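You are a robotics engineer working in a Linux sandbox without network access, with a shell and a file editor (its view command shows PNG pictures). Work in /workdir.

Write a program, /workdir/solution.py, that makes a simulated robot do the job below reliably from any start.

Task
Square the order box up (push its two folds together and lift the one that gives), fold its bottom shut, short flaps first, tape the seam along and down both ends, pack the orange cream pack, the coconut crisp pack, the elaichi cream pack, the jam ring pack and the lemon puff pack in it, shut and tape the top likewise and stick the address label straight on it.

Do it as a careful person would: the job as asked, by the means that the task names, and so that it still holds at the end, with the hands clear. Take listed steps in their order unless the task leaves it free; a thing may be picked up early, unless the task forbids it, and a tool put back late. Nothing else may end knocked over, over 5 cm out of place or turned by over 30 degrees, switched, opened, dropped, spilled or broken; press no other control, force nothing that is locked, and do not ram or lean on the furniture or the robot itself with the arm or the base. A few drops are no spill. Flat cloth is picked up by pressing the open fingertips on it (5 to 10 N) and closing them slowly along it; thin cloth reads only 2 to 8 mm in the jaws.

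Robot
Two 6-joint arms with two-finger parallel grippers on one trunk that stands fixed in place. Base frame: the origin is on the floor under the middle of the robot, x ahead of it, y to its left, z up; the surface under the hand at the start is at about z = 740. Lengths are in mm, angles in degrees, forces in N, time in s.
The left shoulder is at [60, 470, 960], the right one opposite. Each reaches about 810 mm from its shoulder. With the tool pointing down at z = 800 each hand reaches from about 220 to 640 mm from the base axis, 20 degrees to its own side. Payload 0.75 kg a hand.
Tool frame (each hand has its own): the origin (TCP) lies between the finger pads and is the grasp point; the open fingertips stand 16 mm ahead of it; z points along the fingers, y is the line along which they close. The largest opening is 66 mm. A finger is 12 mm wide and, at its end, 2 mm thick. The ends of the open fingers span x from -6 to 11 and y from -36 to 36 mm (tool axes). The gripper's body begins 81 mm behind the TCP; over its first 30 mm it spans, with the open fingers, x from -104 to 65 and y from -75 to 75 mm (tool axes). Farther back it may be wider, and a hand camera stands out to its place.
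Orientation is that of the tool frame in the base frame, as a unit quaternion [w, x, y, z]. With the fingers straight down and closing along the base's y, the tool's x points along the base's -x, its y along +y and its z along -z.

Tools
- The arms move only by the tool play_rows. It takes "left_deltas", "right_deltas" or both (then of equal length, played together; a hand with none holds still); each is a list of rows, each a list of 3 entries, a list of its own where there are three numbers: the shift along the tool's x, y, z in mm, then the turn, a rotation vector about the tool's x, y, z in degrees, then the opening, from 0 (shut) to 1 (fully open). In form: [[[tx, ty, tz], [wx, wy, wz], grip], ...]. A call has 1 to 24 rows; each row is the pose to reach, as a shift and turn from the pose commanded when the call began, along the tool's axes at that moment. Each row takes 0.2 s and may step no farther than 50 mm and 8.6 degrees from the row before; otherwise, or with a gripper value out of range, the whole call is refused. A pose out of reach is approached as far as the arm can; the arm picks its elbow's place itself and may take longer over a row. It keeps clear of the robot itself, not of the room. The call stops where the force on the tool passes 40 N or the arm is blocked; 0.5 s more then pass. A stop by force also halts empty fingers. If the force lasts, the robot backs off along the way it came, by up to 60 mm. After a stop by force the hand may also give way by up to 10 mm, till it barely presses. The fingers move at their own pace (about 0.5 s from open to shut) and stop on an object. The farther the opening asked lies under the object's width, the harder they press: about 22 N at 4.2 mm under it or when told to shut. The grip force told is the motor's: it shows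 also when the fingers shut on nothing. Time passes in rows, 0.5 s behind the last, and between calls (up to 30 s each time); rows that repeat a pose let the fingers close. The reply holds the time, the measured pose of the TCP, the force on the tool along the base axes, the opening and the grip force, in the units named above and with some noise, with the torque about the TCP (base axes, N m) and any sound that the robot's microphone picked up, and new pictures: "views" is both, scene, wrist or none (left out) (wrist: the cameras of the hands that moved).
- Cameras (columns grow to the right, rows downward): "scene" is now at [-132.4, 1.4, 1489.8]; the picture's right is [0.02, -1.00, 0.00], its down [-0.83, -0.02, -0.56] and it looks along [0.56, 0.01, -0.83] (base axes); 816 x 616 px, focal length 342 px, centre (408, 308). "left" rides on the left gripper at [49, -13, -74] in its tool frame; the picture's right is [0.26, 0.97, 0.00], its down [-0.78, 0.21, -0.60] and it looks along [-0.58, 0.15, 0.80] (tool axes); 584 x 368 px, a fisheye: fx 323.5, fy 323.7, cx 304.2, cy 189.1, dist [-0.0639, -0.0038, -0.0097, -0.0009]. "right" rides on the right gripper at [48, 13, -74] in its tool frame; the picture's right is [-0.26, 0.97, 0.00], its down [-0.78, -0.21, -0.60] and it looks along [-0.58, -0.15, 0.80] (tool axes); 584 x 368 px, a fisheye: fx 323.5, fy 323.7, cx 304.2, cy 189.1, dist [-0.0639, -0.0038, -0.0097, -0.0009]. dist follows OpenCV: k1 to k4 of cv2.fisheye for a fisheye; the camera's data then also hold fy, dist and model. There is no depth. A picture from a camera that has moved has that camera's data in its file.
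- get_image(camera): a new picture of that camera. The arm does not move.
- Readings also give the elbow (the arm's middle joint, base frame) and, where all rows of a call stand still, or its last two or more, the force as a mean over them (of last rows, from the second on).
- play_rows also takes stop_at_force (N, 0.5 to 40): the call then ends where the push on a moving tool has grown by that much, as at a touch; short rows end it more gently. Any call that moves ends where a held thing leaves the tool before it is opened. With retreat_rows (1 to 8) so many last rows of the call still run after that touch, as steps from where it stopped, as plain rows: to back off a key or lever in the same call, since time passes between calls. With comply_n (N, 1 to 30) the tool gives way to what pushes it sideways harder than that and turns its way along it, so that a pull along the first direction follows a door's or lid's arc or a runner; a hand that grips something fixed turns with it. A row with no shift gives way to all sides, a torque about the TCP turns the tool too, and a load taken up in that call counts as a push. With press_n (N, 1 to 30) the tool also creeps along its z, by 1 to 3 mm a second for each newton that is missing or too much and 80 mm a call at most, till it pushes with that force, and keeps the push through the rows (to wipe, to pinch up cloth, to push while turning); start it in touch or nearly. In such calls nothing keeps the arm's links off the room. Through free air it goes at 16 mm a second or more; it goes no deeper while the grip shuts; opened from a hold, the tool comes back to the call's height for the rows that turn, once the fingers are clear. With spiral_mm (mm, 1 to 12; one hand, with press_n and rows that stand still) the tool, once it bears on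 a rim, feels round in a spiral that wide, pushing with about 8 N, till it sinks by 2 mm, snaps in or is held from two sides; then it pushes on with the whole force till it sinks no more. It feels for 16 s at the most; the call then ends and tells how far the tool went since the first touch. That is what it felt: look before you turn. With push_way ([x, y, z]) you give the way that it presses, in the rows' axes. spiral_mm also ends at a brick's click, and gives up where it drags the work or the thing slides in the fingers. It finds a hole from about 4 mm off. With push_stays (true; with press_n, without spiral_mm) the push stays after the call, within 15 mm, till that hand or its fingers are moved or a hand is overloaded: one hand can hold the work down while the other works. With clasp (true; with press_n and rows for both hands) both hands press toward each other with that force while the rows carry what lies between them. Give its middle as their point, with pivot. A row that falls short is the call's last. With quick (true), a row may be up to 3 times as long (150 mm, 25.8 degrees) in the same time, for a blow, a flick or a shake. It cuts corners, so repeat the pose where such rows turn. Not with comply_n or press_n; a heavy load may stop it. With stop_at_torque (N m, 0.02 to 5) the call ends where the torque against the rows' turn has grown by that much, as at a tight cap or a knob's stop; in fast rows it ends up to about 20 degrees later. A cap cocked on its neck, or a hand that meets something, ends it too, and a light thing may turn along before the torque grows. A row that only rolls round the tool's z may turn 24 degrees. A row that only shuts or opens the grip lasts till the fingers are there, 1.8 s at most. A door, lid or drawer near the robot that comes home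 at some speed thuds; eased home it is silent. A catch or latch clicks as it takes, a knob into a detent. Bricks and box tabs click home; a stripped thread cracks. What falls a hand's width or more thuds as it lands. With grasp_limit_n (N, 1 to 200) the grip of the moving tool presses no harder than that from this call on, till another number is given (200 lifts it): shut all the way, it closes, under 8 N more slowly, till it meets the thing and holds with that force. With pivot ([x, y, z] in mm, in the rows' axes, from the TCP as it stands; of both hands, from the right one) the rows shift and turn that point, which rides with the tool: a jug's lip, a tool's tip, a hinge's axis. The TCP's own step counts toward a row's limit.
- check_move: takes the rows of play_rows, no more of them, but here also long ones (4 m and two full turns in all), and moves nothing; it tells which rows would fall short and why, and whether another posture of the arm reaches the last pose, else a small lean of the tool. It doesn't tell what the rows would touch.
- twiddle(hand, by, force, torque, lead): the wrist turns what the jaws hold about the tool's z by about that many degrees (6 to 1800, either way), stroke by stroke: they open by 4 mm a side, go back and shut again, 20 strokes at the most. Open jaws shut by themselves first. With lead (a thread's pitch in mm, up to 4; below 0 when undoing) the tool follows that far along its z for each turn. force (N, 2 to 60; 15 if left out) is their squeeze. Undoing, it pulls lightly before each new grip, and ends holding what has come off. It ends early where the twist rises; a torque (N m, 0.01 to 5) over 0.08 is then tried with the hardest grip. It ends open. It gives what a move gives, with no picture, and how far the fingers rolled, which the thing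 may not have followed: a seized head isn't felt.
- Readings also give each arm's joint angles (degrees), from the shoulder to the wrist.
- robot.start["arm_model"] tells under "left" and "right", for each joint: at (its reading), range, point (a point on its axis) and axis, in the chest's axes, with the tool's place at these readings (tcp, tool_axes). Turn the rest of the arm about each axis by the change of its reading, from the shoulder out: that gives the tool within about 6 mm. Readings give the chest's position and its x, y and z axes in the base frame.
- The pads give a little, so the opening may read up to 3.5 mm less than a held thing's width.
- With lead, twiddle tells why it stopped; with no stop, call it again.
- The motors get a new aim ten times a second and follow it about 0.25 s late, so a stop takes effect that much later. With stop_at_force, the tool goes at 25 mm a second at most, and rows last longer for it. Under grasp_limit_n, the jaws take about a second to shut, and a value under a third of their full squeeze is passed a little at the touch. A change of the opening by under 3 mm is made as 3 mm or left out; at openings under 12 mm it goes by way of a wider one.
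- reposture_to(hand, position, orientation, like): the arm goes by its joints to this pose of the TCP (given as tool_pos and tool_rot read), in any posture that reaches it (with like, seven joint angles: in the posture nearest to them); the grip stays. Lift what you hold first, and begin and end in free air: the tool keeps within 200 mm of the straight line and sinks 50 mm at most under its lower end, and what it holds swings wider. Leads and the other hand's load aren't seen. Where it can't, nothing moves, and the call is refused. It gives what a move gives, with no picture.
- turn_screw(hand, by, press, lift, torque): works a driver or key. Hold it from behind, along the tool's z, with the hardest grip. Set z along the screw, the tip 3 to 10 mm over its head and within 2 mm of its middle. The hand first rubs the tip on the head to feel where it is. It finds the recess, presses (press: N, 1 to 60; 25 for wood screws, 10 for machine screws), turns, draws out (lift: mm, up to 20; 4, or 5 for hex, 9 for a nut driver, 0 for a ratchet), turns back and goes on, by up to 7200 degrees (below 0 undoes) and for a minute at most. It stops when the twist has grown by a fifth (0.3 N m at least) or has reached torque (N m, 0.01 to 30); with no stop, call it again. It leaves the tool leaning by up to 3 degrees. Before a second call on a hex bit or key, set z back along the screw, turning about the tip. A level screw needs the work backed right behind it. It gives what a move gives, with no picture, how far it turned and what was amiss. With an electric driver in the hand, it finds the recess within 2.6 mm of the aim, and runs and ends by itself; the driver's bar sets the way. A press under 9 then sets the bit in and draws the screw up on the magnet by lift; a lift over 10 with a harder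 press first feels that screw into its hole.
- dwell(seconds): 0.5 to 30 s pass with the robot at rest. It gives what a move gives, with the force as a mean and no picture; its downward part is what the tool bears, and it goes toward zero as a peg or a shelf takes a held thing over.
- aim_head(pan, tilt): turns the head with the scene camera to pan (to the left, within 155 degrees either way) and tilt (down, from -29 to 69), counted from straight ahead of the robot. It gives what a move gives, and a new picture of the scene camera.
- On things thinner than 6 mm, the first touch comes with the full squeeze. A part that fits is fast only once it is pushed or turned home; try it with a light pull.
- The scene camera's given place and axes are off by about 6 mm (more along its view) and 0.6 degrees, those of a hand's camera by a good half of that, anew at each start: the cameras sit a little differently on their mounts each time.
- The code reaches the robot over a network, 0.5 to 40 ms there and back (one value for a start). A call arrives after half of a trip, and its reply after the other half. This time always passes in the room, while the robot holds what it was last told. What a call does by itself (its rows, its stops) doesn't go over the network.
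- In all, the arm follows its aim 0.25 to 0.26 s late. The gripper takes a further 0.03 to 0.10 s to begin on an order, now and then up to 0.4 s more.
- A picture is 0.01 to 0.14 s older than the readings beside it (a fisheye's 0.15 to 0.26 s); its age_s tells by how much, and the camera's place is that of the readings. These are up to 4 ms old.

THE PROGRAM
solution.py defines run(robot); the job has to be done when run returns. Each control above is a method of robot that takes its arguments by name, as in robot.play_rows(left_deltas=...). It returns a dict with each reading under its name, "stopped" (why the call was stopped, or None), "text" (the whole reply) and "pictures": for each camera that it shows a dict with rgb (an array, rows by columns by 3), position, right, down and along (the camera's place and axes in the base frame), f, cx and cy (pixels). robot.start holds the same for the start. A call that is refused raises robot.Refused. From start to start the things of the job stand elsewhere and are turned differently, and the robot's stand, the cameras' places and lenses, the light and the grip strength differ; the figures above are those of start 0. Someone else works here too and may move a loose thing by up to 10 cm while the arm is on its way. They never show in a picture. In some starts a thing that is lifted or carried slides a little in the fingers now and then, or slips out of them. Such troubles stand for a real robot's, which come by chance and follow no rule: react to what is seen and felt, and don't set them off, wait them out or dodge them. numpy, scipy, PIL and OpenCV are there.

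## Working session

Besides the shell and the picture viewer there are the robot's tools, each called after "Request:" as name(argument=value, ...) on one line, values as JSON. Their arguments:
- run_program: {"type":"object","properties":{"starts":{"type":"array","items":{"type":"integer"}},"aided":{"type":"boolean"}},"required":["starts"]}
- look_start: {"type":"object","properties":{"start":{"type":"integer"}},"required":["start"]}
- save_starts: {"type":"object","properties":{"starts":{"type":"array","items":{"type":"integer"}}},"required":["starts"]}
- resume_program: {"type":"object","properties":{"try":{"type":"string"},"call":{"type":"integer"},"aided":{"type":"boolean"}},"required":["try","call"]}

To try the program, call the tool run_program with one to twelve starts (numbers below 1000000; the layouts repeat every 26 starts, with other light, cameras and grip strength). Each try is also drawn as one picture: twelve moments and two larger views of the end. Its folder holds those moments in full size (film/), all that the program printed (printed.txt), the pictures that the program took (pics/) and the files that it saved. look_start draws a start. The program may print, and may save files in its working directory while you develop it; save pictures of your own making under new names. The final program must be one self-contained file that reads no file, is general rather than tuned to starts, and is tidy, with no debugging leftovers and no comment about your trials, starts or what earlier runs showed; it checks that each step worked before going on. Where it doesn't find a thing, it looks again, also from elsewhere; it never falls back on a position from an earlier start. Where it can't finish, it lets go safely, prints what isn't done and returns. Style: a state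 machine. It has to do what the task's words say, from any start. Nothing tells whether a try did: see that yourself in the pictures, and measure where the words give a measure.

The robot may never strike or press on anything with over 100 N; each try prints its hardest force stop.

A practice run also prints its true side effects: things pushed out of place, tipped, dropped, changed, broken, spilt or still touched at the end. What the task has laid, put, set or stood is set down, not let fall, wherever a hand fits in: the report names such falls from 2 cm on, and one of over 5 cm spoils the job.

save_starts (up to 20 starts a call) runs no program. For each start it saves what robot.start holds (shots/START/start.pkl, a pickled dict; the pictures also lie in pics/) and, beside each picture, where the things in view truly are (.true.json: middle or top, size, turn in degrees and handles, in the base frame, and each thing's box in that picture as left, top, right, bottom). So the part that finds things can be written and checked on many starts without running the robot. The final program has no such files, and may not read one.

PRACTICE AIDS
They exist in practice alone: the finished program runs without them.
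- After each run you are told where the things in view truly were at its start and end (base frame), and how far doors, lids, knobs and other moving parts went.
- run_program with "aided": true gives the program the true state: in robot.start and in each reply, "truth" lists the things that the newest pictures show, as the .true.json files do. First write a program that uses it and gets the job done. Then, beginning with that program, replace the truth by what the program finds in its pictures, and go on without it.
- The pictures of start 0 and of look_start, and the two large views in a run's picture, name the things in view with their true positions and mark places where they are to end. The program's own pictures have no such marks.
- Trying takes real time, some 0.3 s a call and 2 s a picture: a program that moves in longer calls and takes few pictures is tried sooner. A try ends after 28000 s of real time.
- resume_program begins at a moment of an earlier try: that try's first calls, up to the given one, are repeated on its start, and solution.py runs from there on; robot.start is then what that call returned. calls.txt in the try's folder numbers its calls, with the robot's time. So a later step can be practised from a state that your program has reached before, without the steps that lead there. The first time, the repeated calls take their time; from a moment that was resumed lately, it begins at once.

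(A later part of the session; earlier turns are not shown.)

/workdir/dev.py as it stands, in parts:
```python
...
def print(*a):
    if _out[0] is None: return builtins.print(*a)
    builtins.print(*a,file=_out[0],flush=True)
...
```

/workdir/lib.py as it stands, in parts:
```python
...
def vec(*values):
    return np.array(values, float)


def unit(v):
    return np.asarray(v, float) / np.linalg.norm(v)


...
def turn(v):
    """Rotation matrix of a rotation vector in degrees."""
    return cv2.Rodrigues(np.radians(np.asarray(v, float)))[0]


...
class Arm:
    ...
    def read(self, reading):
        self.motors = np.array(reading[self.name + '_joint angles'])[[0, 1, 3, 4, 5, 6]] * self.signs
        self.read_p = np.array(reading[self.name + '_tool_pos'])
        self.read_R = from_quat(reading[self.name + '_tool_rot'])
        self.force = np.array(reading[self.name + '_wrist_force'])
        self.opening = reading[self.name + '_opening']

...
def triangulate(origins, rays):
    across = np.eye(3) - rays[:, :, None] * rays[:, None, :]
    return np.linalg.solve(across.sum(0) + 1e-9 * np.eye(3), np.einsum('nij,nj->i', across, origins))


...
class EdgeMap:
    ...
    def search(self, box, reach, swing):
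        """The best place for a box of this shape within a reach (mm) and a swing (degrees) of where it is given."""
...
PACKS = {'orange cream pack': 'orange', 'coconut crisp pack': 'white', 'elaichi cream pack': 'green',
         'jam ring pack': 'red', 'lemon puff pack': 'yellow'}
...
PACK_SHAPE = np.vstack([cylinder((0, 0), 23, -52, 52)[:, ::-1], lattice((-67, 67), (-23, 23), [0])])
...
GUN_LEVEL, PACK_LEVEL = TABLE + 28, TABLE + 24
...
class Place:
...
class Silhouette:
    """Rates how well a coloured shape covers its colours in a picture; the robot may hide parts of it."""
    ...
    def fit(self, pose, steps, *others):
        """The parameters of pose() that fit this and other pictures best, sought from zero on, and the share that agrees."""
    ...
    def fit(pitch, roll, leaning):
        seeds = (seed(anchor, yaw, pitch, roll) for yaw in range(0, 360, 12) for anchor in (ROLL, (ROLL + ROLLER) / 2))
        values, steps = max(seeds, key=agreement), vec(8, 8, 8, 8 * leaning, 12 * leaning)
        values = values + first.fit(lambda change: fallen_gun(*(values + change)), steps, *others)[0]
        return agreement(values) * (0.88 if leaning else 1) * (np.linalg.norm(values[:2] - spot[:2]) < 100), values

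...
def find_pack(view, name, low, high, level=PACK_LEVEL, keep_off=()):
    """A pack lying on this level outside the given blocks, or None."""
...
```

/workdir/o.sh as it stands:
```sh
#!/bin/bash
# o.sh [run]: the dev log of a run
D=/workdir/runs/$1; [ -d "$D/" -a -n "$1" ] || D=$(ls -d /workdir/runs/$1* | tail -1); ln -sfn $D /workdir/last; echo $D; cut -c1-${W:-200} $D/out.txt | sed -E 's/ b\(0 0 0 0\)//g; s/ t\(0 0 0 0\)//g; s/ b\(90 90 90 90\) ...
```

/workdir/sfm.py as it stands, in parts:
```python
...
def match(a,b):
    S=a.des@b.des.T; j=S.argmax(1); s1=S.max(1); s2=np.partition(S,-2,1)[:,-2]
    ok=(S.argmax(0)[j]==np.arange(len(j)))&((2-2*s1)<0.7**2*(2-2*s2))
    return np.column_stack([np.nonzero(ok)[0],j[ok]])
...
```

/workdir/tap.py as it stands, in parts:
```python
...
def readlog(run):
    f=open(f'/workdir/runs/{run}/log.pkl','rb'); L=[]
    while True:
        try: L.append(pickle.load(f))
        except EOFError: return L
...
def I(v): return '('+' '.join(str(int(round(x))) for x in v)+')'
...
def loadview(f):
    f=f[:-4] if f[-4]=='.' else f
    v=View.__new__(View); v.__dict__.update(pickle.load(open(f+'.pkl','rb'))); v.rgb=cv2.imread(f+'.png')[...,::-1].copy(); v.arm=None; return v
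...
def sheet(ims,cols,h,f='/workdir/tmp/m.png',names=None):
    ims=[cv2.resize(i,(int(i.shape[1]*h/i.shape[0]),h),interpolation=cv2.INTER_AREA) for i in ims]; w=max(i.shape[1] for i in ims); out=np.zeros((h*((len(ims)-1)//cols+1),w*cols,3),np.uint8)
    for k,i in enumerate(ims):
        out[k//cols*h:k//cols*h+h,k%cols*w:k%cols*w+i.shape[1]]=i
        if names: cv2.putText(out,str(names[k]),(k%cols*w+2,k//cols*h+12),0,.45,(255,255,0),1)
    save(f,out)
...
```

```bash
cd /workdir && cat > tmp/firstend.py <<'E'
import sys,re,glob
for d in sorted(glob.glob('/workdir/runs/09[57]_start*')):
    try: L=open(d+'/calls.log').read().split('\n'); O=open(d+'/out.txt').read().split('\n')
    except: continue
    ends=[int(l.split()[0]) for l in O if 'roll_tape (-152 34 -10)' in l]
    for n in ends:
        rows=[l for l in L if l and n-6<=int(l.split()[0])<=n-2 and 'TR(' in l]
        nxt=[l for l in O if re.match(r'\s*(!!|==) (\d+)',l) and int(re.match(r'\s*(!!|==) (\d+)',l)[2])>n][:2]
        bad='BAD' if any('up first' in l for l in nxt) else ''
        z=re.search(r'R\(\d+ -?\d+ (\d+)\)',rows[0])[1] if rows else ''
        print(d[-11:],n,'top' if int(z)<1040 else 'bot',' '.join('('+re.search(r'TR\(([^)]*)',l)[1]+')'+('r' if 'rip' in l else '') for l in rows),re.search(r'lag\([^)]*\) push\([^)]*\)',rows[2])[0] if len(rows)>2 else '',bad)
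E
python tmp/firstend.py
```

```text
/095_start0 306 bot (-171 -3 -35) (-142 -3 -34) (-141 -5 -46)r (-142 -4 -29)r (-141 -5 -4)r lag(-12 12 1) push(-6 2 2) 
/095_start0 741 top (-169 1 -33) (-142 3 -32) (-144 1 -46)r (-143 3 -29)r (-143 1 -2)r lag(-12 14 1) push(-6 2 1) 
095_start10 306 bot (-167 -3 -36) (-143 -3 -40) (-142 -6 -49)r (-143 -6 -31)r (-141 -5 -8)r lag(-6 7 0) push(-7 3 1) 
095_start10 753 top (-167 1 -36) (-142 4 -36) (-143 3 -48)r (-144 3 -32)r (-144 5 -7)r lag(-6 6 -1) push(-6 4 1) 
095_start11 308 bot (-168 -1 -32) (-142 -2 -32) (-143 -4 -44)r (-143 -5 -25)r (-136 -4 5)r lag(-9 9 0) push(-6 2 2) 
095_start11 740 top (-167 2 -32) (-143 4 -33) (-143 4 -44)r (-143 5 -27)r (-138 0 4)r lag(-9 8 0) push(-5 4 1) 
095_start12 307 bot (-170 -2 -33) (-143 -2 -34) (-144 -6 -46)r (-140 -5 -27)r (-142 -6 -2)r lag(-9 10 0) push(-6 2 2) 
095_start12 724 top (-169 1 -34) (-143 4 -36) (-144 5 -47)r (-145 6 -28)r (-141 5 1)r lag(-10 9 0) push(-5 3 1) 
095_start13 305 bot (-169 -2 -38) (-141 -2 -37)r (-142 -5 -45)r (-142 -4 -28)r (-140 -3 -3)r lag(-7 8 1) push(-6 3 1) 
095_start13 748 top (-166 1 -35) (-143 3 -37) (-144 4 -48)r (-144 5 -28)r (-138 3 4)r lag(-7 3 -1) push(-5 6 0) 
095_start14 303 bot (-166 1 -36) (-142 1 -37) (-142 -2 -46)r (-143 -3 -29)r (-142 -4 -5)r lag(-5 5 0) push(-7 3 2) 
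095_start14 705 top (-169 5 -38) (-144 6 -38) (-144 5 -47)r (-143 6 -29)r (-143 7 -5)r lag(-4 5 -1) push(-7 3 1) 
095_start15 305 bot (-166 0 -33) (-142 0 -35) (-144 -1 -48)r (-143 -3 -27)r (-141 -3 -3)r lag(-8 7 -1) push(-6 3 1) 
095_start15 754 top (-166 3 -38) (-144 5 -42) (-145 2 -52)r (-145 3 -34)r (-144 2 -9)r lag(-8 7 -1) push(-7 3 1) 
095_start16 307 bot (-166 1 -35) (-142 1 -37) (-141 -1 -48)r (-143 -2 -30)r (-142 -3 -4)r lag(-7 5 -1) push(-6 4 1) 
095_start16 710 top (-164 5 -33) (-144 5 -35) (-142 5 -45)r (-142 5 -27)r (-138 3 5)r lag(-6 4 0) push(-6 4 1) 
095_start17 333 bot (-170 -4 -34) (-142 -3 -34) (-142 -5 -45)r (-142 -5 -26)r (-137 -6 5)r lag(-6 5 -1) push(-6 3 1) 
095_start17 740 top (-171 0 -35) (-142 3 -33) (-143 4 -45)r (-143 4 -27)r (-136 2 5)r lag(-7 5 -1) push(-6 4 1) 
/095_start2 303 bot (-165 -2 -36) (-144 -1 -37) (-143 -5 -50)r (-143 -5 -29)r (-143 -8 -5)r lag(-12 13 0) push(-6 2 1) 
/095_start2 707 top (-164 3 -34) (-145 4 -38) (-145 0 -50)r (-146 1 -30)r (-145 4 -5)r lag(-12 10 -1) push(-5 3 2) 
/095_start2 818 top (-165 4 -37) (-146 5 -38) (-145 4 -51)r (-146 4 -32) (-144 4 -7) lag(-12 11 -1) push(-5 3 1) 
/095_start4 305 bot (-166 -1 -31) (-141 2 -31) (-143 -1 -41)r (-142 -2 -23)r (-136 -4 8)r lag(-4 4 0) push(-7 3 1) 
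/095_start4 866 top (-164 3 -29) (-143 7 -29)r (-145 6 -44)r (-143 6 -25)r (-137 5 6)r lag(-6 5 -1) push(-7 3 1) 
/095_start5 305 bot (-168 1 -32) (-143 -1 -34) (-143 -4 -45)r (-142 -1 -26)r (-137 -5 4)r lag(-9 11 0) push(-6 3 1) 
/097_start0 305 bot (-170 -1 -30) (-141 -2 -33) (-142 -6 -46)r (-143 -6 -28)r (-142 -6 -2)r lag(-12 13 1) push(-6 2 1) 
/097_start1 308 bot (-170 -2 -33) (-141 -2 -33) (-142 -4 -46)r (-141 -5 -28)r (-140 -6 1)r lag(-7 8 0) push(-6 3 1) 
097_start18 307 bot (-166 -4 -37) (-142 1 -36) (-142 -4 -46)r (-142 -3 -28)r (-138 -3 4)r lag(-6 5 -1) push(-6 4 1) 
097_start18 719 top (-169 0 -38) (-143 0 -37) (-141 3 -46)r (-143 4 -29)r (-138 2 3)r lag(-5 2 -1) push(-6 4 0) 
097_start19 320 bot (-171 -4 -35) (-141 -3 -36) (-142 -7 -48)r (-142 -4 -30)r (-142 -8 -7)r lag(-10 11 1) push(-5 3 1) 
/097_start2 421 bot (-162 -2 -34) (-141 -1 -38) (-143 -4 -48)r (-143 -4 -29)r (-140 -5 -4)r lag(-12 12 0) push(-6 2 2) 
/097_start2 935 top (-161 4 -34) (-142 5 -40)r (-143 5 -50)r (-143 4 -31) (-143 4 -6) lag(-12 11 0) push(-6 2 2) BAD
/097_start2 1081 top (-160 3 -32) (-143 3 -39) (-142 3 -50)r (-144 5 -31) (-144 4 -7) lag(-13 12 0) push(-5 3 1) BAD
/097_start2 1202 top (-164 5 -35) (-143 6 -38) (-144 6 -50)r (-143 5 -32) (-141 6 -6) lag(-12 10 0) push(-5 3 1) BAD
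/097_start2 1314 top (-159 4 -32) (-143 6 -39) (-144 5 -50)r (-143 4 -30) (-144 5 -7) lag(-13 10 0) push(-4 4 1) BAD
/097_start2 1540 top (-162 -1 -34) (-143 1 -38) (-144 3 -49)r (-142 2 -30)r (-144 1 -6)r lag(-12 10 0) push(-4 4 0) 
/097_start3 339 bot (-169 -5 -36) (-142 -3 -34) (-141 -6 -46)r (-142 -5 -28)r (-140 -5 -3)r lag(-7 7 0) push(-6 4 1) 
097_start33 308 bot (-168 -1 -34) (-141 -1 -39) (-142 -6 -51)r (-141 -4 -32)r (-143 -3 -9)r lag(-10 13 0) push(-7 1 2) 
097_start33 793 top (-164 2 -36) (-142 2 -39) (-142 1 -50)r (-143 4 -33)r (-144 3 -10)r lag(-12 12 1) push(-5 3 1) 
/097_start4 305 bot (-167 -1 -32) (-141 3 -30) (-144 -1 -41)r (-142 0 -23)r (-136 -2 9)r lag(-2 4 0) push(-8 3 1) 
/097_start6 305 bot (-161 0 -38) (-143 -1 -44)r (-144 -4 -54)r (-144 -4 -37)r (-143 -3 -11)r lag(-9 9 0) push(-6 2 2) 
/097_start6 867 top (-162 3 -38) (-142 3 -41) (-144 4 -53)r (-143 4 -35)r (-143 6 -11)r lag(-10 9 0) push(-6 2 1) 
/097_start7 308 bot (-167 1 -33) (-143 0 -37) (-143 -2 -47)r (-142 0 -29)r (-140 -2 -3)r lag(-5 7 0) push(-8 3 1) 
/097_start7 757 top (-164 6 -35) (-142 7 -35) (-141 9 -47)r (-143 9 -30)r (-143 9 -6)r lag(-5 2 -1) push(-6 5 1) 
/097_start8 305 bot (-165 -3 -30) (-142 -3 -32) (-142 -5 -43)r (-142 -5 -27)r (-141 -6 2)r lag(-6 6 1) push(-6 4 0) 
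/097_start9 307 bot (-168 -3 -33) (-140 -1 -33) (-141 -3 -45)r (-141 -7 -25)r (-140 -6 1)r lag(-7 7 -1) push(-6 3 1) 
/097_start9 770 top (-165 4 -32) (-143 5 -34) (-142 4 -44)r (-143 5 -25)r (-136 -2 6)r lag(-6 4 0) push(-6 4 0) 
```

```bash
cd /workdir && cat tmp/ends.py; python - <<'E'
import pickle,glob,json
import sys; sys.path.insert(0,'/workdir')
from tap import *
L=readlog('097_start7')
print([t['name'] for t in L[-1]['r']['truth']] if L[-1]['r'].get('truth') else None)
names=set()
for e in L:
    for t in e['r'].get('truth') or []:
        if t['name'] not in names: names.add(t['name']); print(str(t)[:260]) if 'tape' in t['name'] or 'card' in t['name'] or 'leaf' in t['name'] else 0
print(names)
E
```

```text
import sys,glob,re; sys.path.insert(0,'/workdir')
from tap import *
ims=[];names=[]
for d in sorted(sum((glob.glob(f'/workdir/runs/{p}*') for p in sys.argv[1:]),[])):
    last={}; sc=None
    for l in open(d+'/calls.log'):
        if 'look scene' in l: sc=int(l.split()[0])
        if 'check_tape' in l and 'peek' in l and 'look' in l:
            n=int(l.split()[0]); v=loadview(f'{d}/p/{n:03d}_right'); last[v.box.end]=(v,loadview(f'{d}/p/{sc:03d}_scene'))
    for end,(v,s) in last.items():
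        box=v.box; along,across=box.level_axes
        for w,side in((v,-1),(s,1)):
            im=ortho(w,box.lid+side*134*along,across,-Z,(-50,50),(-10,115),1.3,0)
            im=np.clip(im*(110/np.median(im)),0,255).astype(np.uint8)
            for z in(0,25,50,75,100): cv2.line(im,(0,int((z+10)*1.3)),(8,int((z+10)*1.3)),(0,255,255),1)
            ims.append(im); names.append(d.split('start')[-1]+end[0]+'FL'[side>0])
sheet(ims,12,162,names=names)
['order box', 'lemon puff pack', 'address label', 'order tray']
{'name': 'order box leaflet', 'centre': [808.0, 200.0, 873.0], 'size': [420.0, 193.0, 265.0], 'yaw': -90.0, 'tilt': 0, 'foot_top_z': [740.0, 1005.0]}
{'name': 'red tape gun', 'centre': [433.0, -251.0, 769.0], 'size': [307.0, 125.0, 58.0], 'yaw': -9.0, 'tilt': 0, 'foot_top_z': [740.0, 798.0], 'handles': [[338.0, -253.0, 769.0]]}
{'order box right wall', 'order box front top flap', 'elaichi cream pack', 'label feeder', 'lemon puff pack', 'order box back wall', 'order box', 'order box left wall', 'address label', 'coconut crisp pack', 'order box right top flap', 'jam ring pack', 'order box left top flap', 'order box back top flap', 'order box front bottom flap', 'order tray', 'order box leaflet', 'red tape gun', 'order box right bottom flap', 'order box back bottom flap', 'order box left bottom flap', 'order box inside', 'orange cream pack'}
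```

```bash
cd /workdir && python tmp/ends.py 097 && ls -la tmp/m.png
```

```text
-rw-r--r-- 1 agent agent 942749 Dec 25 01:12 tmp/m.png
```

View /workdir/tmp/m.png

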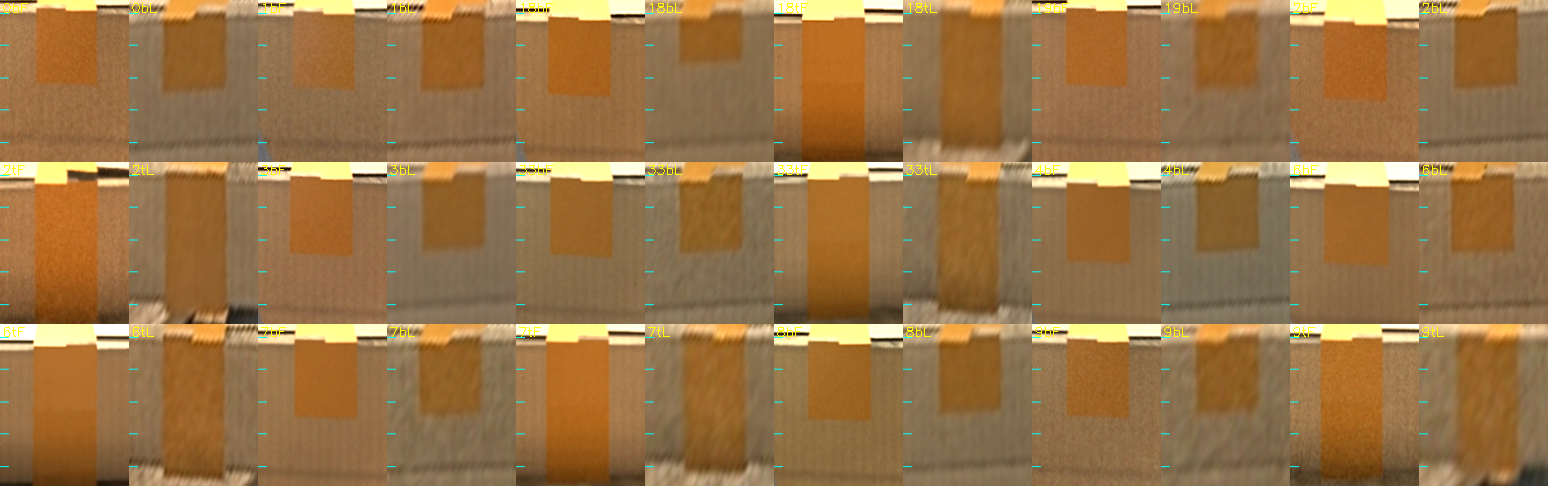

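```bash
cd /workdir && ls runs/097_start6 runs/097_start6/film | head -40; tail -5 runs/097_start6/printed.txt; for s in 0 1 2 3 4 6 8 19; do echo "--- $s"; W=190 N=600 ./o.sh 097_start$s | grep -A9 "DROP" | grep -v "fit \|see_box\|!! at" | head -9; done
```

```text
runs/097_start6:
calls.log
calls.txt
film
film.png
log.pkl
out.txt
p
pics
printed.txt
snap
solution.py

runs/097_start6/film:
00_0s.png
01_435s.png
02_758s.png
03_1018s.png
04_1106s.png
05_1188s.png
06_1304s.png
07_1422s.png
08_1532s.png
09_1587s.png
10_1628s.png
11_1703s.png
Tape is missing: down last end
pack: dropped on purpose
The box is packed, taped and labelled.
--- 0
  !! DROP 632 lemon puff pack (-5 80 0) (369 132 769) yaw6.0 tilt0 [365.4 33.1 yaw95.7 r0 s92 B t(0 -1 1 0)]
  !! 632 pack: dropped on purpose
== 637 pack try1 t=1012 real=1371 [364.5 34.9 yaw95.1 r0 s90 B t(0 -1 0 0)]
    647 see_pack lemon puff pack (372 128 789) 6.5 T(369 132 769) yaw6.0 tilt0
    654 closely lemon puff pack (371 131 764) 6 T(369 132 769) yaw6.0 tilt0
--- 1
  !! DROP 567 jam ring pack (-16 110 0) (349 118 769) yaw28.0 tilt0 [373.7 36.3 yaw94.2 r0 s92 B t(0 -1 1 0)]
  !! 567 pack: dropped on purpose
== 572 pack try1 t=943 real=1263 [372.5 38.3 yaw93.4 r0 s90 B t(0 -1 0 0)]
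    582 see_pack jam ring pack (353 115 789) 28.0 T(349 118 769) yaw28.0 tilt0
    589 closely jam ring pack (355 119 764) 28 T(349 118 769) yaw28.0 tilt0
--- 2
  !! DROP 590 orange cream pack (-3 40 0) (394 -4 769) yaw1.0 tilt180 [383.6 38.0 yaw91.2 r0 s92 B t(0 0 0 1)]
  !! 590 pack: dropped on purpose
== 595 pack try1 t=949 real=1223 [383.3 40.0 yaw90.7 r0 s90 B]
    605 see_pack orange cream pack (394 -3 789) 0.8 T(394 -4 769) yaw1.0 tilt180
    612 closely orange cream pack (394 -5 764) 2 T(394 -4 769) yaw1.0 tilt180
--- 3
  !! DROP 540 coconut crisp pack (-6 110 0) (377 38 769) yaw5.0 tilt45 [380.8 39.8 yaw92.0 r0 s92 B t(0 0 1 0)]
  !! 540 pack: dropped on purpose
== 545 pack try1 t=897 real=1194 [380.3 41.6 yaw91.5 r0 s90 B]
    555 see_pack coconut crisp pack (380 36 789) 4.8 T(377 38 769) yaw5.0 tilt45
    562 closely coconut crisp pack (377 35 764) 0 T(377 38 769) yaw5.0 tilt45
--- 4
--- 6
  !! DROP 656 elaichi cream pack (11 0 0) (404 39 766) yaw1.0 tilt0 [384.0 33.8 yaw90.2 r0 s92 B t(0 0 1 0)]
  !! 656 pack: dropped on purpose
== 662 pack try1 t=1075 real=1401 [383.5 35.3 yaw89.6 r0 s90 B]
    672 see_pack elaichi cream pack (396 40 789) 1.5 T(404 39 766) yaw1.0 tilt0
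    679 closely elaichi cream pack (398 41 764) 2 T(404 39 766) yaw1.0 tilt0
--- 8
  !! DROP 583 jam ring pack (-21 80 0) (381 117 769) yaw15.0 tilt0 [379.7 34.5 yaw91.0 r0 s92 B]
  !! 583 pack: dropped on purpose
== 588 pack try1 t=972 real=1195 [379.3 36.0 yaw90.7 r0 s90 B]
    598 see_pack jam ring pack (380 114 789) 15.0 T(381 117 769) yaw15.0 tilt0
    605 closely jam ring pack (381 117 764) 12 T(381 117 769) yaw15.0 tilt0
--- 19
  !! DROP 585 jam ring pack (-15 0 0) (377 22 796) yaw-1.0 tilt45 [382.0 34.5 yaw91.4 r0 s92 B t(0 0 1 0)]
  !! 585 pack: dropped on purpose
== 591 pack try1 t=967 real=1242 [381.5 36.3 yaw90.9 r0 s90 B]
    601 see_pack jam ring pack (375 25 789) -1.8 T(377 22 796) yaw-1.0 tilt45
    608 closely jam ring pack (375 26 764) 0 T(377 22 796) yaw-1.0 tilt45
```

```bash
cd /workdir && ./o.sh 097_start7 >/dev/null; grep -n "== .* pack" last/out.txt | head -6; grep " pack:\|take_pack\|come_to_pack" last/calls.log | grep -v swing | sed -E 's/\[.*//; s/^([0-9]+) [^ ]*\/([a-z_]+:[0-9]+) /\1 \2 /' | sed -n '1,200p' | awk 'NR>=28 && NR<=72' | cut -c1-130; grep -n "def block" -A8 src/e_box.py
```

```text
63:== 447 pack try0 t=759 real=1053 [378.3 40.0 yaw90.7 r0 s90 b(90 90 90 90) t(0 0 0 0)]
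69:== 477 pack try0 t=803 real=1104 [379.4 38.0 yaw91.4 r0 s92 b(90 90 90 90) t(0 0 1 0)]
75:== 509 pack try0 t=846 real=1159 [379.4 38.0 yaw91.4 r0 s92 b(90 90 90 90) t(0 0 1 0)]
81:== 541 pack try0 t=889 real=1209 [379.4 38.0 yaw91.4 r0 s92 b(90 90 90 90) t(0 0 1 0)]
87:== 573 pack try0 t=930 real=1260 [379.4 38.0 yaw91.4 r0 s92 b(90 90 90 90) t(0 0 1 0)]
498 seek:1429 look scene
504 approach:1506 look scene
505 pack:2168 L(388 53 844) lag(-2 0 0) push(1 0 0) F(0 0 -1) o46   
506 pack:2169 L(393 -7 798) lag(2 0 4) push(-1 0 -2) F(-2 3 3) o46   
507 pack:2173 L(391 -7 794) lag(0 -1 0) push(-1 1 1) F(-2 3 0) o52   
508 pack:2174 L(391 -6 845) lag(0 1 2) push(1 -2 -1) F(0 -1 -1) o52   
509 pack:2175 L(390 30 1008) lag(0 -2 0) push(-2 3 1) F(0 -1 -2) o52   
511 seek:1429 look scene
514 see_pack:1472 look scene
515 take_pack:2186 L(390 30 1013) lag(-1 -2 6) push(0 0 -4) F(-1 1 -1) o57   
521 come_to_pack:2219 look left
522 come_to_pack:2224 L(451 421 832) lag(-2 0 1) push(1 0 -1) F(0 1 0) o57   
524 confirm:1495 look left
525 come_to_pack:2226 L(452 421 790) lag(-1 0 0) push(0 0 1) F(1 0 1) o57   
526 take_pack:2192 L(452 421 790) lag(-1 0 0) push(0 0 0) F(-2 1 4) o46   
527 take_pack:2199 L(453 421 820) lag(0 0 0) push(1 0 0) F(0 0 -2) o46   
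528 take_pack:2200 L(453 422 1005) lag(0 1 0) push(0 0 1) F(0 1 -4) o46   
530 seek:1429 look scene
536 approach:1506 look scene
537 pack:2168 L(388 55 839) lag(-2 -1 0) push(0 0 0) F(-1 0 0) o46   
538 pack:2169 L(388 55 791) lag(-2 -1 1) push(1 -1 -1) F(-1 0 1) o46   
539 pack:2173 L(389 56 790) lag(-1 0 0) push(0 0 0) F(0 1 2) o52   
540 pack:2174 L(390 55 841) lag(0 -1 1) push(0 0 0) F(0 0 -2) o52   
541 pack:2175 L(389 55 1010) lag(-1 -1 2) push(0 1 -1) F(1 0 -1) o52   
543 seek:1429 look scene
546 see_pack:1472 look scene
547 take_pack:2186 L(388 54 1013) lag(-2 -2 5) push(1 0 -3) F(0 -2 -1) o57   
553 come_to_pack:2219 look left
554 come_to_pack:2224 L(516 431 833) lag(-1 -1 1) push(0 0 0) F(-1 -1 1) o57   
556 confirm:1495 look left
557 come_to_pack:2226 L(516 431 791) lag(0 -1 1) push(0 0 0) F(0 0 1) o57   
558 take_pack:2192 L(516 431 790) lag(0 -1 0) push(-1 1 1) F(0 1 6) o46   
559 take_pack:2199 L(517 432 820) lag(0 1 0) push(-1 0 2) F(0 1 -2) o46   
560 take_pack:2200 L(517 431 1004) lag(0 0 -1) push(-2 0 1) F(1 0 -3) o46   
562 seek:1429 look scene
568 approach:1506 look scene
569 pack:2168 L(392 -5 888) lag(1 2 1) push(0 -1 0) F(-2 4 -1) o46   
570 pack:2169 L(391 -6 838) lag(0 2 0) push(1 -1 0) F(0 0 0) o46   
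571 pack:2173 L(391 -6 838) lag(0 2 0) push(0 -1 0) F(0 0 1) o53   
572 pack:2174 L(390 -8 888) lag(-1 0 0) push(0 0 0) F(1 0 -3) o53   
573 pack:2175 L(390 32 1008) lag(0 1 0) push(0 0 0) F(0 0 -1) o53   
575 seek:1429 look scene
578 see_pack:1472 look scene
579 take_pack:2186 L(391 32 1011) lag(0 0 3) push(1 -1 -2) F(1 -1 -1) o57   
585 come_to_pack:2219 look left
69:    def block(self):
70-        axes = turn(Z * self.yaw)
71-        corners = self.panels.reshape(-1, 3) @ axes
72-        return Block(axes @ (corners.min(0) + corners.max(0)) / 2, np.ptp(corners, axis=0) + 4, axes)
73-
74-    @property
75-    def ajar(self):
76-        """The shapes of the box when its long flaps have sprung back, or one of them was missed."""
77-        return [replace(self, **{self.end: (front, 88, back, 88)}) for front, back in ((50, 50), (0, 50), (50, 0))]
```

```bash
cd /workdir && cat src/e_box.py | sed -n 1,100p; cat dry2.py | head -70
```

```text
# ------------------------------------------------------------ seeing the box

UPRIGHT, LYING, BOTTOM_UP = 0, 90, 180
OPEN, SHUT = (0, 0, 0, 0), (90, 90, 90, 90)
FLAP = 91.0


@dataclass(frozen=True)
class Box:
    """The order box. Its axes are its length, front to back, and bottom to top.

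    Walls and flaps are listed as front, left, back, right; a flap is open at 0 and shut at 90 degrees."""
    x: float
    y: float
    yaw: float
    roll: float = LYING
    shear: float = 90.0
    bottom: tuple = OPEN
    top: tuple = OPEN

    @cached_property
    def axes(self):
        return turn(Z * self.yaw) @ turn(X * self.roll)

    @cached_property
    def panels(self):
        """The four corners of each wall and each flap, with the box resting on the table."""
        side = vec(-cosd(self.shear), sind(self.shear), 0) * 180
        folds = [vec(-130, -90, 0), vec(130, -90, 0), vec(130, -90, 0) + side, vec(-130, -90, 0) + side]
        walls, flaps = [], []
        for i in range(4):
            out = np.cross(unit(folds[(i + 1) % 4] - folds[i]), Z)
            a, b = folds[i] + 2 * out, folds[(i + 1) % 4] + 2 * out
            half = Z * (49 if i % 2 else 53)
            walls.append([a - half, b - half, b + half, a + half])
            for up, angle in ((-1, self.bottom[i]), (1, self.top[i])):
                reach = FLAP * (Z * up * cosd(angle) - out * sind(angle))
                flaps.append([a + up * half, a + up * half + reach, b + up * half + reach, b + up * half])
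        corners = np.array(walls + flaps) @ self.axes.T
        return corners + vec(self.x, self.y, TABLE + 2 * (self.roll != BOTTOM_UP) - corners[..., 2].min())

    @property
    def centre(self):
        return self.panels[0].mean(0) + 92 * self.axes[:, 1]

    @property
    def level_axes(self):
        """The directions along and across the box on the table."""
        return turn(Z * self.yaw).T[:2]

    @property
    def end(self):
        """Which end is up."""
        return 'bottom' if self.roll == BOTTOM_UP else 'top'

    @property
    def flaps(self):
        """The angles of the upper flaps."""
        return getattr(self, self.end)

    @property
    def lid(self):
        """The middle of the upper face."""
        return self.centre + Z * (180 * sind(self.shear) - 87 if self.roll == LYING else 55)

    @property
    def block(self):
        axes = turn(Z * self.yaw)
        corners = self.panels.reshape(-1, 3) @ axes
        return Block(axes @ (corners.min(0) + corners.max(0)) / 2, np.ptp(corners, axis=0) + 4, axes)

    @property
    def ajar(self):
        """The shapes of the box when its long flaps have sprung back, or one of them was missed."""
        return [replace(self, **{self.end: (front, 88, back, 88)}) for front, back in ((50, 50), (0, 50), (50, 0))]

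    @property
    def site(self):
        return self.x, self.y, self.yaw

    def at(self, site, part=1.0):
        """The box after this part of the way to a site (x, y, yaw)."""
        return replace(self, x=self.x + (site[0] - self.x) * part, y=self.y + (site[1] - self.y) * part,
                       yaw=self.yaw + (site[2] - self.yaw) * part)

    def is_at(self, site, mm, degrees):
        return np.hypot(self.x - site[0], self.y - site[1]) < mm and abs(self.yaw - site[2]) < degrees

    def hides(self, eye, points):
        """Which points lie behind the card as seen from the eye."""
        origin = self.panels[:, 0]
        sides = self.panels[:, [1, 3]] - origin[:, None]
        sizes = np.linalg.norm(sides, axis=2)
        normal = np.cross(sides[:, 0], sides[:, 1]) / sizes.prod(1)[:, None]
        rays = points - eye
        depth = ((origin - eye) * normal).sum(1) / (rays @ normal.T + 1e-9)
        hits = np.einsum('npk,psk->nps', eye + depth[..., None] * rays[:, None] - origin, sides) / sizes
        behind = np.abs(np.einsum('npk,pk->np', points[:, None] - origin, normal)) > 3
"""kinematic dry run of the whole job with stubbed vision: python dry2.py start [noise seed]"""
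import sys,os,json,traceback; sys.path.insert(0,'/workdir')
from tap import *
import tap,lib
tap.DRY[0]=True
S=int(sys.argv[1]); NOISE=float(sys.argv[2]) if len(sys.argv)>2 else 0; rnd=np.random.default_rng(int(sys.argv[3]) if len(sys.argv)>3 else S)
st=pickle.load(open(f'/workdir/shots/{S}/start.pkl','rb'))
import glob
T={}
for f in glob.glob(f'/workdir/shots/{S}/**/*.true.json',recursive=True):
    j=json.load(open(f)); j=j if isinstance(j,list) else j.get('things',j)
    T.update({t['name']:t for t in j})
def cen(t): return np.array(t.get('centre') or t.get('middle') or t.get('top'),float)
def stack(): return [t.name for t in traceback.extract_stack()]
class Fake:
    class Refused(Exception): pass
    def __init__(s):
        s.r={k:v for k,v in st.items() if k!='pictures'}; s.r['stopped']=None; s.start=dict(s.r); s.t=0
        s.arms={n:Arm(n,s.start) for n in('left','right')}; s.aim={n:a.aim for n,a in s.arms.items()}; s.q={n:a.motors for n,a in s.arms.items()}; s.low={}; s.w={'left':0,'right':0}
    def check(s):
        b=tap.JOB[0].body; P={a.name:outline(a,s.q[a.name]) for a in b.arms}
        A=np.vstack([p for p,_ in P.values()]); r=np.concatenate([r for _,r in P.values()])
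        vals=[('hands',(cdist(P['left'][0],P['right'][0])-P['left'][1][:,None]-P['right'][1]).min()),('table',(A[:,2]-r).min()-740),('stand',(FURNITURE[1].distance(A)-r).min()),('pitch',min(abs(q[4]) for q in s.q.values())),('room',min(joint_room(q) for q in s.q.values())),('torqueL',-abs(b.left.torque(s.q['left'])[1])*10),('torque',-abs(b.right.torque(s.q['right'])[1])*10)]
        vals+=[(k,(bl.distance(A)-r).min()) for k,bl in b.blocks.items() if k in('feeder','leaflet')]
        st_=[n for n in stack() if n in STATES][-1:]
        for k,v in vals:
            k=(k,)+tuple(st_)
            if v<s.low.get(k,(1e9,))[0]: s.low[k]=(round(float(v)),where(),[I(chain(a.shoulder,s.q[a.name])[0]) for a in b.arms])
    def put(s,name,p,R,near):
        a=getattr(tap.JOB[0],name); qs=postures(a.shoulder,p,R)
        if not qs: say('OUT OF REACH',name,I(p),where()); return
        q=min(qs,key=lambda q:np.abs(q-near).sum()); s.q[name]=q
        q=q+SAG+SAG_PER_NM*a.torque(q); p,R=chain(a.shoulder,q)[:2]
        s.r[name+'_joint angles']=np.insert(q*a.signs,2,0).tolist(); s.r[name+'_tool_pos']=p.tolist(); s.r[name+'_tool_rot']=to_quat(R)
    def reply(s,**k): s.r['time']=s.t; return dict(s.r,**k)
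    def play_rows(s,**k):
        Q={}; K=stack()
        for name in s.arms:
            rows=k.get(name+'_deltas')
            if not rows: continue
            p0,R0=s.aim[name]; last=(p0,R0); n=len(rows)
            for t,w,g in rows:
                p,R=p0+R0@t,R0@turn(w); d=turn_of(last[1].T@R)
                if np.linalg.norm(p-last[0])>50 or np.linalg.norm(d)>8.6: raise s.Refused(f'step {np.linalg.norm(p-last[0]):.0f} mm {np.linalg.norm(d):.1f} deg')
                last=(p,R); s.put(name,p,R,s.q[name]); Q.setdefault(name,[]).append(s.q[name])
            s.aim[name]=last
            w=22 if 'take_gun' in K else 46 if 'take_pack' in K else 3 if 'carry_box' in K else s.w[name]
            s.w[name]=w if 66*g<w else 0; s.r[name+'_opening']=max(66*g,s.w[name])
        for i in range(0,n,2):
            for name in Q: s.q[name]=Q[name][i]
            s.check()
        s.t+=n*.2+.5; return s.reply(heard='rip') if 'roll_tape' in K else s.reply()
    def reposture_to(s,hand,position,orientation,like):
        s.aim[hand]=(np.array(position),from_quat(orientation)); s.put(hand,*s.aim[hand],np.array(like)[[0,1,3,4,5,6]]*s.arms[hand].signs); s.t+=3; s.check(); return s.reply()
    def dwell(s,seconds): s.t+=seconds; return s.reply()
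    def aim_head(s,**k): return s.reply()
    def get_image(s,camera):
        return s.reply(pictures={camera:dict(rgb=np.zeros((4,4,3),np.uint8),position=[0,0,1500],right=[0,-1,0],down=[-1,0,0],along=[0,0,-1],f=330,cx=292,cy=184)})
def thing(k): return next(t for n,t in T.items() if n==k)
moved=[None]
class E:
    def __init__(s,v): s.view=v
    def search(s,box,*a):
        job=tap.JOB[0]; K=stack()
        if 'survey' in K:
            t=thing('order box'); return replace(box,x=cen(t)[0],y=cen(t)[1],yaw=t['yaw']%180)
        key=(box.roll,box.shear,box.bottom,box.top,round(box.x),round(box.y))
        if 'approach' not in K and box is job.box and key!=moved[0]:
            box=replace(box,x=box.x+rnd.uniform(-1,1)*8*NOISE,y=box.y+rnd.uniform(-1,1)*8*NOISE,yaw=box.yaw+rnd.uniform(-1,1)*3*NOISE)
            moved[0]=(box.roll,box.shear,box.bottom,box.top,round(box.x),round(box.y))
```

```bash
cd /workdir && cat > tmp/close.py <<'E'
import sys,glob,re; sys.path.insert(0,'/workdir')
from tap import *
ims=[]
for d in sorted(glob.glob('/workdir/runs/09[1-9]*')):
    try: O=open(d+'/out.txt').read().split('\n'); C=open(d+'/calls.log').read().split('\n')
    except: continue
    looks=[int(l.split()[0]) for l in C if 'see_pack_closely' in l and 'look left' in l]
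    for l in O:
        m=re.match(r'\s*(\d+) closely (.* pack) \(([^)]*)\) (\S+) T\(([^)]*)\) yaw(\S+) tilt(\S+)',l)
        if not m: continue
        n=int(m[1]); name=m[2]; T=np.array(m[5].split(),float); p=np.array(m[3].split(),float)
        views=[loadview(f'{d}/p/{k:03d}_left') for k in [k for k in looks if k<=n][-2:]]
        if len(views)<2: continue
        p0=vec(p[0],p[1],PACK_LEVEL+25)
        found=[find_pack(v,name,p0-160,p0+160,p0[2]) for v in views]
        if None in found: print(d[-11:],n,'none'); continue
        eyes=np.array([v.p for v in views]); t=triangulate(eyes,np.array([unit(s.p-e) for s,e in zip(found,eyes)]))
        res=[]
        for miss in(0.1,0.4):
            start=Place(t-Z*8,found[1].yaw)
            S=[Silhouette(v,[(PACKS[name],PACK_SHAPE)],start.p,start.axes,miss) for v in views]
            v,share=S[0].fit(lambda v:(start.p+v[:3],turn(Z*(start.yaw+v[3]))),vec(6,6,10,4),S[1])
            res.append(I(start.p+v[:3]-T)+f'{share:.2f}')
        print(d[-11:],n,name[:6],'T',I(T),m[7],'tri',I(t-T),*res)
        if '097' in d:
            for v in views: ims.append(v.rgb)
sheet(ims[:16],4,240)
E
python tmp/close.py
```

```text
/093_start0 732 orange T (391 -9 769) 0 tri (4 0 5) (1 0 5)0.63 (2 0 5)0.53
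/093_start0 764 orange T (392 -13 769) 0 tri (-1 1 6) (1 0 5)0.57 (2 -1 4)0.49
/093_start0 798 orange T (393 -12 769) 0 tri (4 0 4) (1 0 5)0.63 (2 -1 3)0.54
/093_start0 842 orange T (393 -11 769) 0 tri (3 0 5) (2 0 5)0.63 (2 0 5)0.53
/093_start0 886 orange T (395 -11 769) 0 tri (4 0 6) (2 0 5)0.64 (2 0 5)0.54
/093_start0 930 orange T (396 -11 769) 0 tri (4 -1 2) (2 0 5)0.63 (3 -1 3)0.54
093_start10 485 orange T (387 -11 769) 0 tri (5 3 5) (3 2 3)0.61 (3 1 2)0.50
093_start10 529 orange T (389 -14 769) 0 tri (5 2 4) (3 2 4)0.60 (3 2 2)0.50
093_start10 573 orange T (391 -14 769) 0 tri (5 2 4) (3 2 4)0.60 (3 2 2)0.50
093_start10 605 orange T (392 -13 769) 0 tri (6 1 2) (3 2 4)0.61 (3 1 2)0.51
093_start10 649 orange T (394 -14 769) 0 tri (5 3 6) (3 3 5)0.61 (3 2 3)0.51
093_start10 683 orange T (394 -15 769) 0 tri (5 2 2) (4 2 3)0.61 (4 2 3)0.51
093_start10 727 orange T (396 -13 769) 0 tri (5 3 6) (2 2 6)0.61 (3 2 3)0.51
093_start11 489 orange T (391 -10 769) 0 tri (5 1 2) (1 1 3)0.62 (1 1 2)0.52
093_start11 533 orange T (391 -10 769) 0 tri (4 1 2) (1 1 2)0.63 (1 0 1)0.53
093_start11 577 orange T (391 -11 769) 0 tri (4 1 3) (2 1 2)0.63 (2 1 1)0.53
093_start11 611 orange T (393 -13 769) 0 tri (3 1 2) (1 1 2)0.62 (1 1 1)0.52
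093_start11 655 orange T (393 -10 769) 0 tri (5 2 4) (2 2 4)0.62 (2 1 2)0.53
093_start11 689 orange T (394 -10 769) 0 tri (3 1 4) (1 1 4)0.62 (1 1 2)0.53
093_start11 721 orange T (394 -9 769) 0 tri (3 1 3) (1 1 2)0.63 (1 1 2)0.54
093_start12 692 orange T (392 -12 769) 0 tri (1 0 6) (-2 0 4)0.62 (-2 -1 3)0.52
093_start12 737 orange T (392 -13 769) 0 tri (0 0 6) (-3 -1 4)0.63 (-3 -1 3)0.53
093_start12 771 orange T (392 -14 769) 0 tri (1 0 6) (-2 -1 3)0.62 (-2 -1 3)0.52
093_start12 815 orange T (392 -12 769) 0 tri (1 0 4) (-3 -1 4)0.63 (-2 -2 2)0.54
093_start12 849 orange T (392 -12 769) 0 tri (1 -1 2) (-2 -1 3)0.62 (-2 -2 2)0.52
093_start12 881 orange T (393 -11 769) 0 tri (-3 -1 6) (-2 -1 4)0.61 (-3 -1 3)0.52
093_start12 915 orange T (393 -13 769) 0 tri (2 -1 3) (-2 -1 5)0.62 (-1 -1 2)0.52
/093_start2 529 orange T (400 -5 769) 0 tri (0 0 6) (-3 -1 4)0.62 (-2 -1 2)0.52
/093_start2 563 orange T (401 -3 769) 0 tri (1 -2 2) (-3 -2 3)0.62 (-2 -2 1)0.52
/093_start2 597 orange T (402 -3 769) 0 tri (1 -2 -1) (-2 -1 2)0.62 (-2 -2 0)0.52
/093_start2 641 orange T (402 -8 769) 0 tri (0 0 4) (-3 -1 3)0.62 (-3 -1 1)0.53
/093_start2 675 orange T (402 -8 769) 0 tri (1 -1 3) (-2 -1 2)0.63 (-1 -2 0)0.53
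/093_start2 719 orange T (404 -7 769) 0 tri (0 -1 3) (-3 -2 2)0.62 (-3 -2 1)0.52
/093_start4 764 orange T (388 -15 770) 1 tri (6 7 1) (2 8 3)0.60 (3 7 1)0.50
/093_start4 796 orange T (389 -16 770) 1 tri (4 8 3) (1 8 3)0.59 (2 8 1)0.49
/093_start4 840 orange T (389 -17 770) 1 tri (5 9 4) (2 8 2)0.59 (2 8 1)0.49
/093_start4 884 orange T (391 -17 770) 1 tri (5 8 2) (2 8 2)0.60 (2 8 2)0.50
/093_start4 928 orange T (395 -17 770) 1 tri (5 7 -1) (2 8 2)0.60 (3 7 0)0.50
/093_start7 591 orange T (383 -7 769) 0 tri (7 -2 1) (4 -2 3)0.63 (4 -2 2)0.54
/093_start7 636 orange T (383 -7 769) 0 tri (7 -1 5) (4 -2 4)0.63 (4 -2 4)0.53
/093_start7 680 orange T (383 -10 769) 0 tri (7 -1 4) (3 -1 6)0.63 (3 -1 3)0.54
/093_start7 724 orange T (384 -8 769) 0 tri (8 -2 3) (4 -2 3)0.64 (4 -2 3)0.54
/093_start7 768 orange T (385 -8 769) 0 tri (6 0 5) (3 -1 6)0.64 (3 -1 4)0.55
/093_start7 812 orange T (384 -7 769) 0 tri (8 -2 3) (5 -2 3)0.64 (5 -2 2)0.55
/093_start7 856 orange T (384 -9 769) 0 tri (7 -2 2) (4 -2 4)0.63 (4 -2 2)0.54
/094_start0 623 coconu T (407 402 766) 0 tri (0 4 3) (-1 1 5)0.47 (-1 1 4)0.34
/094_start0 652 coconu T (406 402 766) 0 tri (0 1 2) (-1 2 7)0.48 (-1 2 5)0.36
/094_start0 684 coconu T (405 402 766) 0 tri (0 3 -2) (-1 0 5)0.49 (-1 1 3)0.37
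/094_start0 716 coconu T (404 402 766) 0 tri (0 1 1) (-1 1 6)0.47 (-1 1 3)0.35
/094_start0 748 coconu T (405 402 766) 0 tri (0 1 -2) (-2 0 5)0.47 (-2 0 4)0.34
/094_start0 777 coconu T (405 402 766) 0 tri (0 3 -2) (-2 1 7)0.48 (-2 0 4)0.36
/094_start0 806 coconu T (404 402 766) 0 tri (-1 0 0) (-1 0 6)0.50 (-1 0 5)0.38
094_start13 513 coconu T (398 425 766) 0 tri (-11 4 -3) (-12 2 4)0.42 (-12 2 2)0.28
094_start13 542 coconu T (395 425 766) 0 tri (-12 4 -3) (-13 2 4)0.42 (-12 2 2)0.28
094_start13 571 coconu T (395 425 766) 0 tri (-11 5 -3) (-12 1 4)0.45 (-12 2 2)0.32
094_start13 600 coconu T (395 425 766) 0 tri (-11 4 -3) (-13 2 5)0.41 (-13 2 2)0.27
094_start13 629 coconu T (395 425 766) 0 tri (-12 2 -1) (-13 2 5)0.50 (-12 2 2)0.38
094_start13 658 coconu T (394 425 766) 0 tri (-11 3 -3) (-13 1 4)0.41 (-12 2 1)0.27
094_start13 687 coconu T (394 425 766) 0 tri (-12 2 -2) (-13 1 5)0.45 (-12 2 3)0.33
094_start15 722 lemon  T (545 366 767) 90 tri (7 -8 -2) (7 -6 1)0.58 (7 -7 -2)0.49
094_start16 597 lemon  T (599 426 766) 0 tri (1 0 -2) (0 2 4)0.61 (0 2 3)0.51
094_start17 642 coconu T (414 408 766) 0 tri (-2 3 -1) (-4 -2 7)0.49 (-3 0 4)0.38
094_start17 671 coconu T (413 408 766) 0 tri (-1 -2 1) (-2 -1 6)0.50 (-2 -1 3)0.39
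094_start17 700 coconu T (413 408 766) 0 tri (-1 2 3) (-2 -2 5)0.48 (-2 -1 3)0.36
094_start17 729 coconu T (413 408 766) 0 tri (-2 -2 1) (-2 -2 6)0.50 (-2 -2 4)0.38
094_start17 758 coconu T (413 408 766) 0 tri (-1 1 -2) (-2 -2 5)0.51 (-2 -2 3)0.39
094_start17 787 coconu T (413 408 766) 0 tri (-2 -2 1) (-3 -2 6)0.51 (-2 -1 5)0.39
094_start17 816 coconu T (413 408 766) 0 tri (-2 -2 1) (-3 -2 7)0.49 (-2 -1 5)0.38
/095_start0 512 coconu T (432 401 766) 0 tri (0 4 -1) (-1 1 5)0.47 (-1 2 4)0.34
095_start10 604 lemon  T (546 390 766) 0 tri (2 5 -2) (1 6 5)0.58 (2 5 2)0.49
095_start11 542 elaich T (368 371 766) 0 tri (-1 1 -2) (-2 1 2)0.51 (-2 2 1)0.39
095_start13 506 coconu T (378 404 766) 0 tri (-11 1 -4) (-12 2 4)0.46 (-12 2 2)0.34
095_start15 479 orange T (325 363 766) 0 tri (7 -3 -5) (6 -3 2)0.49 (5 -3 2)0.36
/097_start0 487 orange T (343 58 766) 180 tri (8 -1 7) (5 -1 5)0.51 (3 -1 4)0.38
/097_start0 654 lemon  T (369 132 769) 0 tri (3 -1 5) (2 -1 8)0.63 (3 -1 6)0.54
/097_start1 589 jam ri T (349 118 769) 0 tri (2 -2 5) (3 0 5)0.51 (0 -1 2)0.39
097_start19 608 jam ri T (377 22 796) 45 tri (-2 4 -3) (-2 4 -2)0.54 (-2 4 -6)0.42
/097_start2 612 orange T (394 -4 769) 180 tri (1 -1 -2) (-3 -1 0)0.52 (-3 -1 -2)0.40
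/097_start2 697 elaich T (425 385 766) 0 tri (-1 4 -2) (-2 0 4)0.50 (-2 0 2)0.39
/097_start3 562 coconu T (377 38 769) 45 tri (4 -3 -6) (4 -2 -3)0.32 (5 -1 -10)0.16
/097_start3 593 coconu T (378 37 769) 45 tri (4 -3 -4) (4 -1 -4)0.27 (0 -10 -46)0.14
/097_start3 626 coconu T (380 35 769) 45 tri (5 -3 0) (4 -1 -3)0.31 (5 -1 -12)0.15
/097_start3 657 coconu T (380 34 769) 45 tri (0 -4 -4) (4 -1 -1)0.32 (5 -2 -12)0.16
/097_start3 690 coconu T (382 31 769) 45 tri (4 -3 2) (3 -3 -1)0.33 (4 -2 -10)0.16
/097_start3 721 coconu T (382 32 769) 45 tri (2 -4 2) (3 -2 1)0.32 (5 -3 -9)0.16
/097_start3 754 coconu T (382 28 769) 45 tri (6 -3 -2) (3 -2 -2)0.32 (4 -1 -10)0.16
097_start33 538 elaich T (372 418 766) 0 tri (5 -2 2) (5 -2 4)0.51 (5 -1 3)0.39
/097_start4 496 orange T (433 235 763) 90 tri (5 9 15) (-1 7 -4)0.54 (0 7 -7)0.42
/097_start4 528 orange T (431 236 763) 90 tri (5 10 21) (0 7 -4)0.54 (1 7 -7)0.43
/097_start6 679 elaich T (404 39 766) 0 tri (-4 3 4) (-4 4 5)0.45 (-4 3 1)0.32
/097_start8 605 jam ri T (381 117 769) 0 tri (-2 0 5) (-3 1 3)0.52 (-3 2 1)0.40
```

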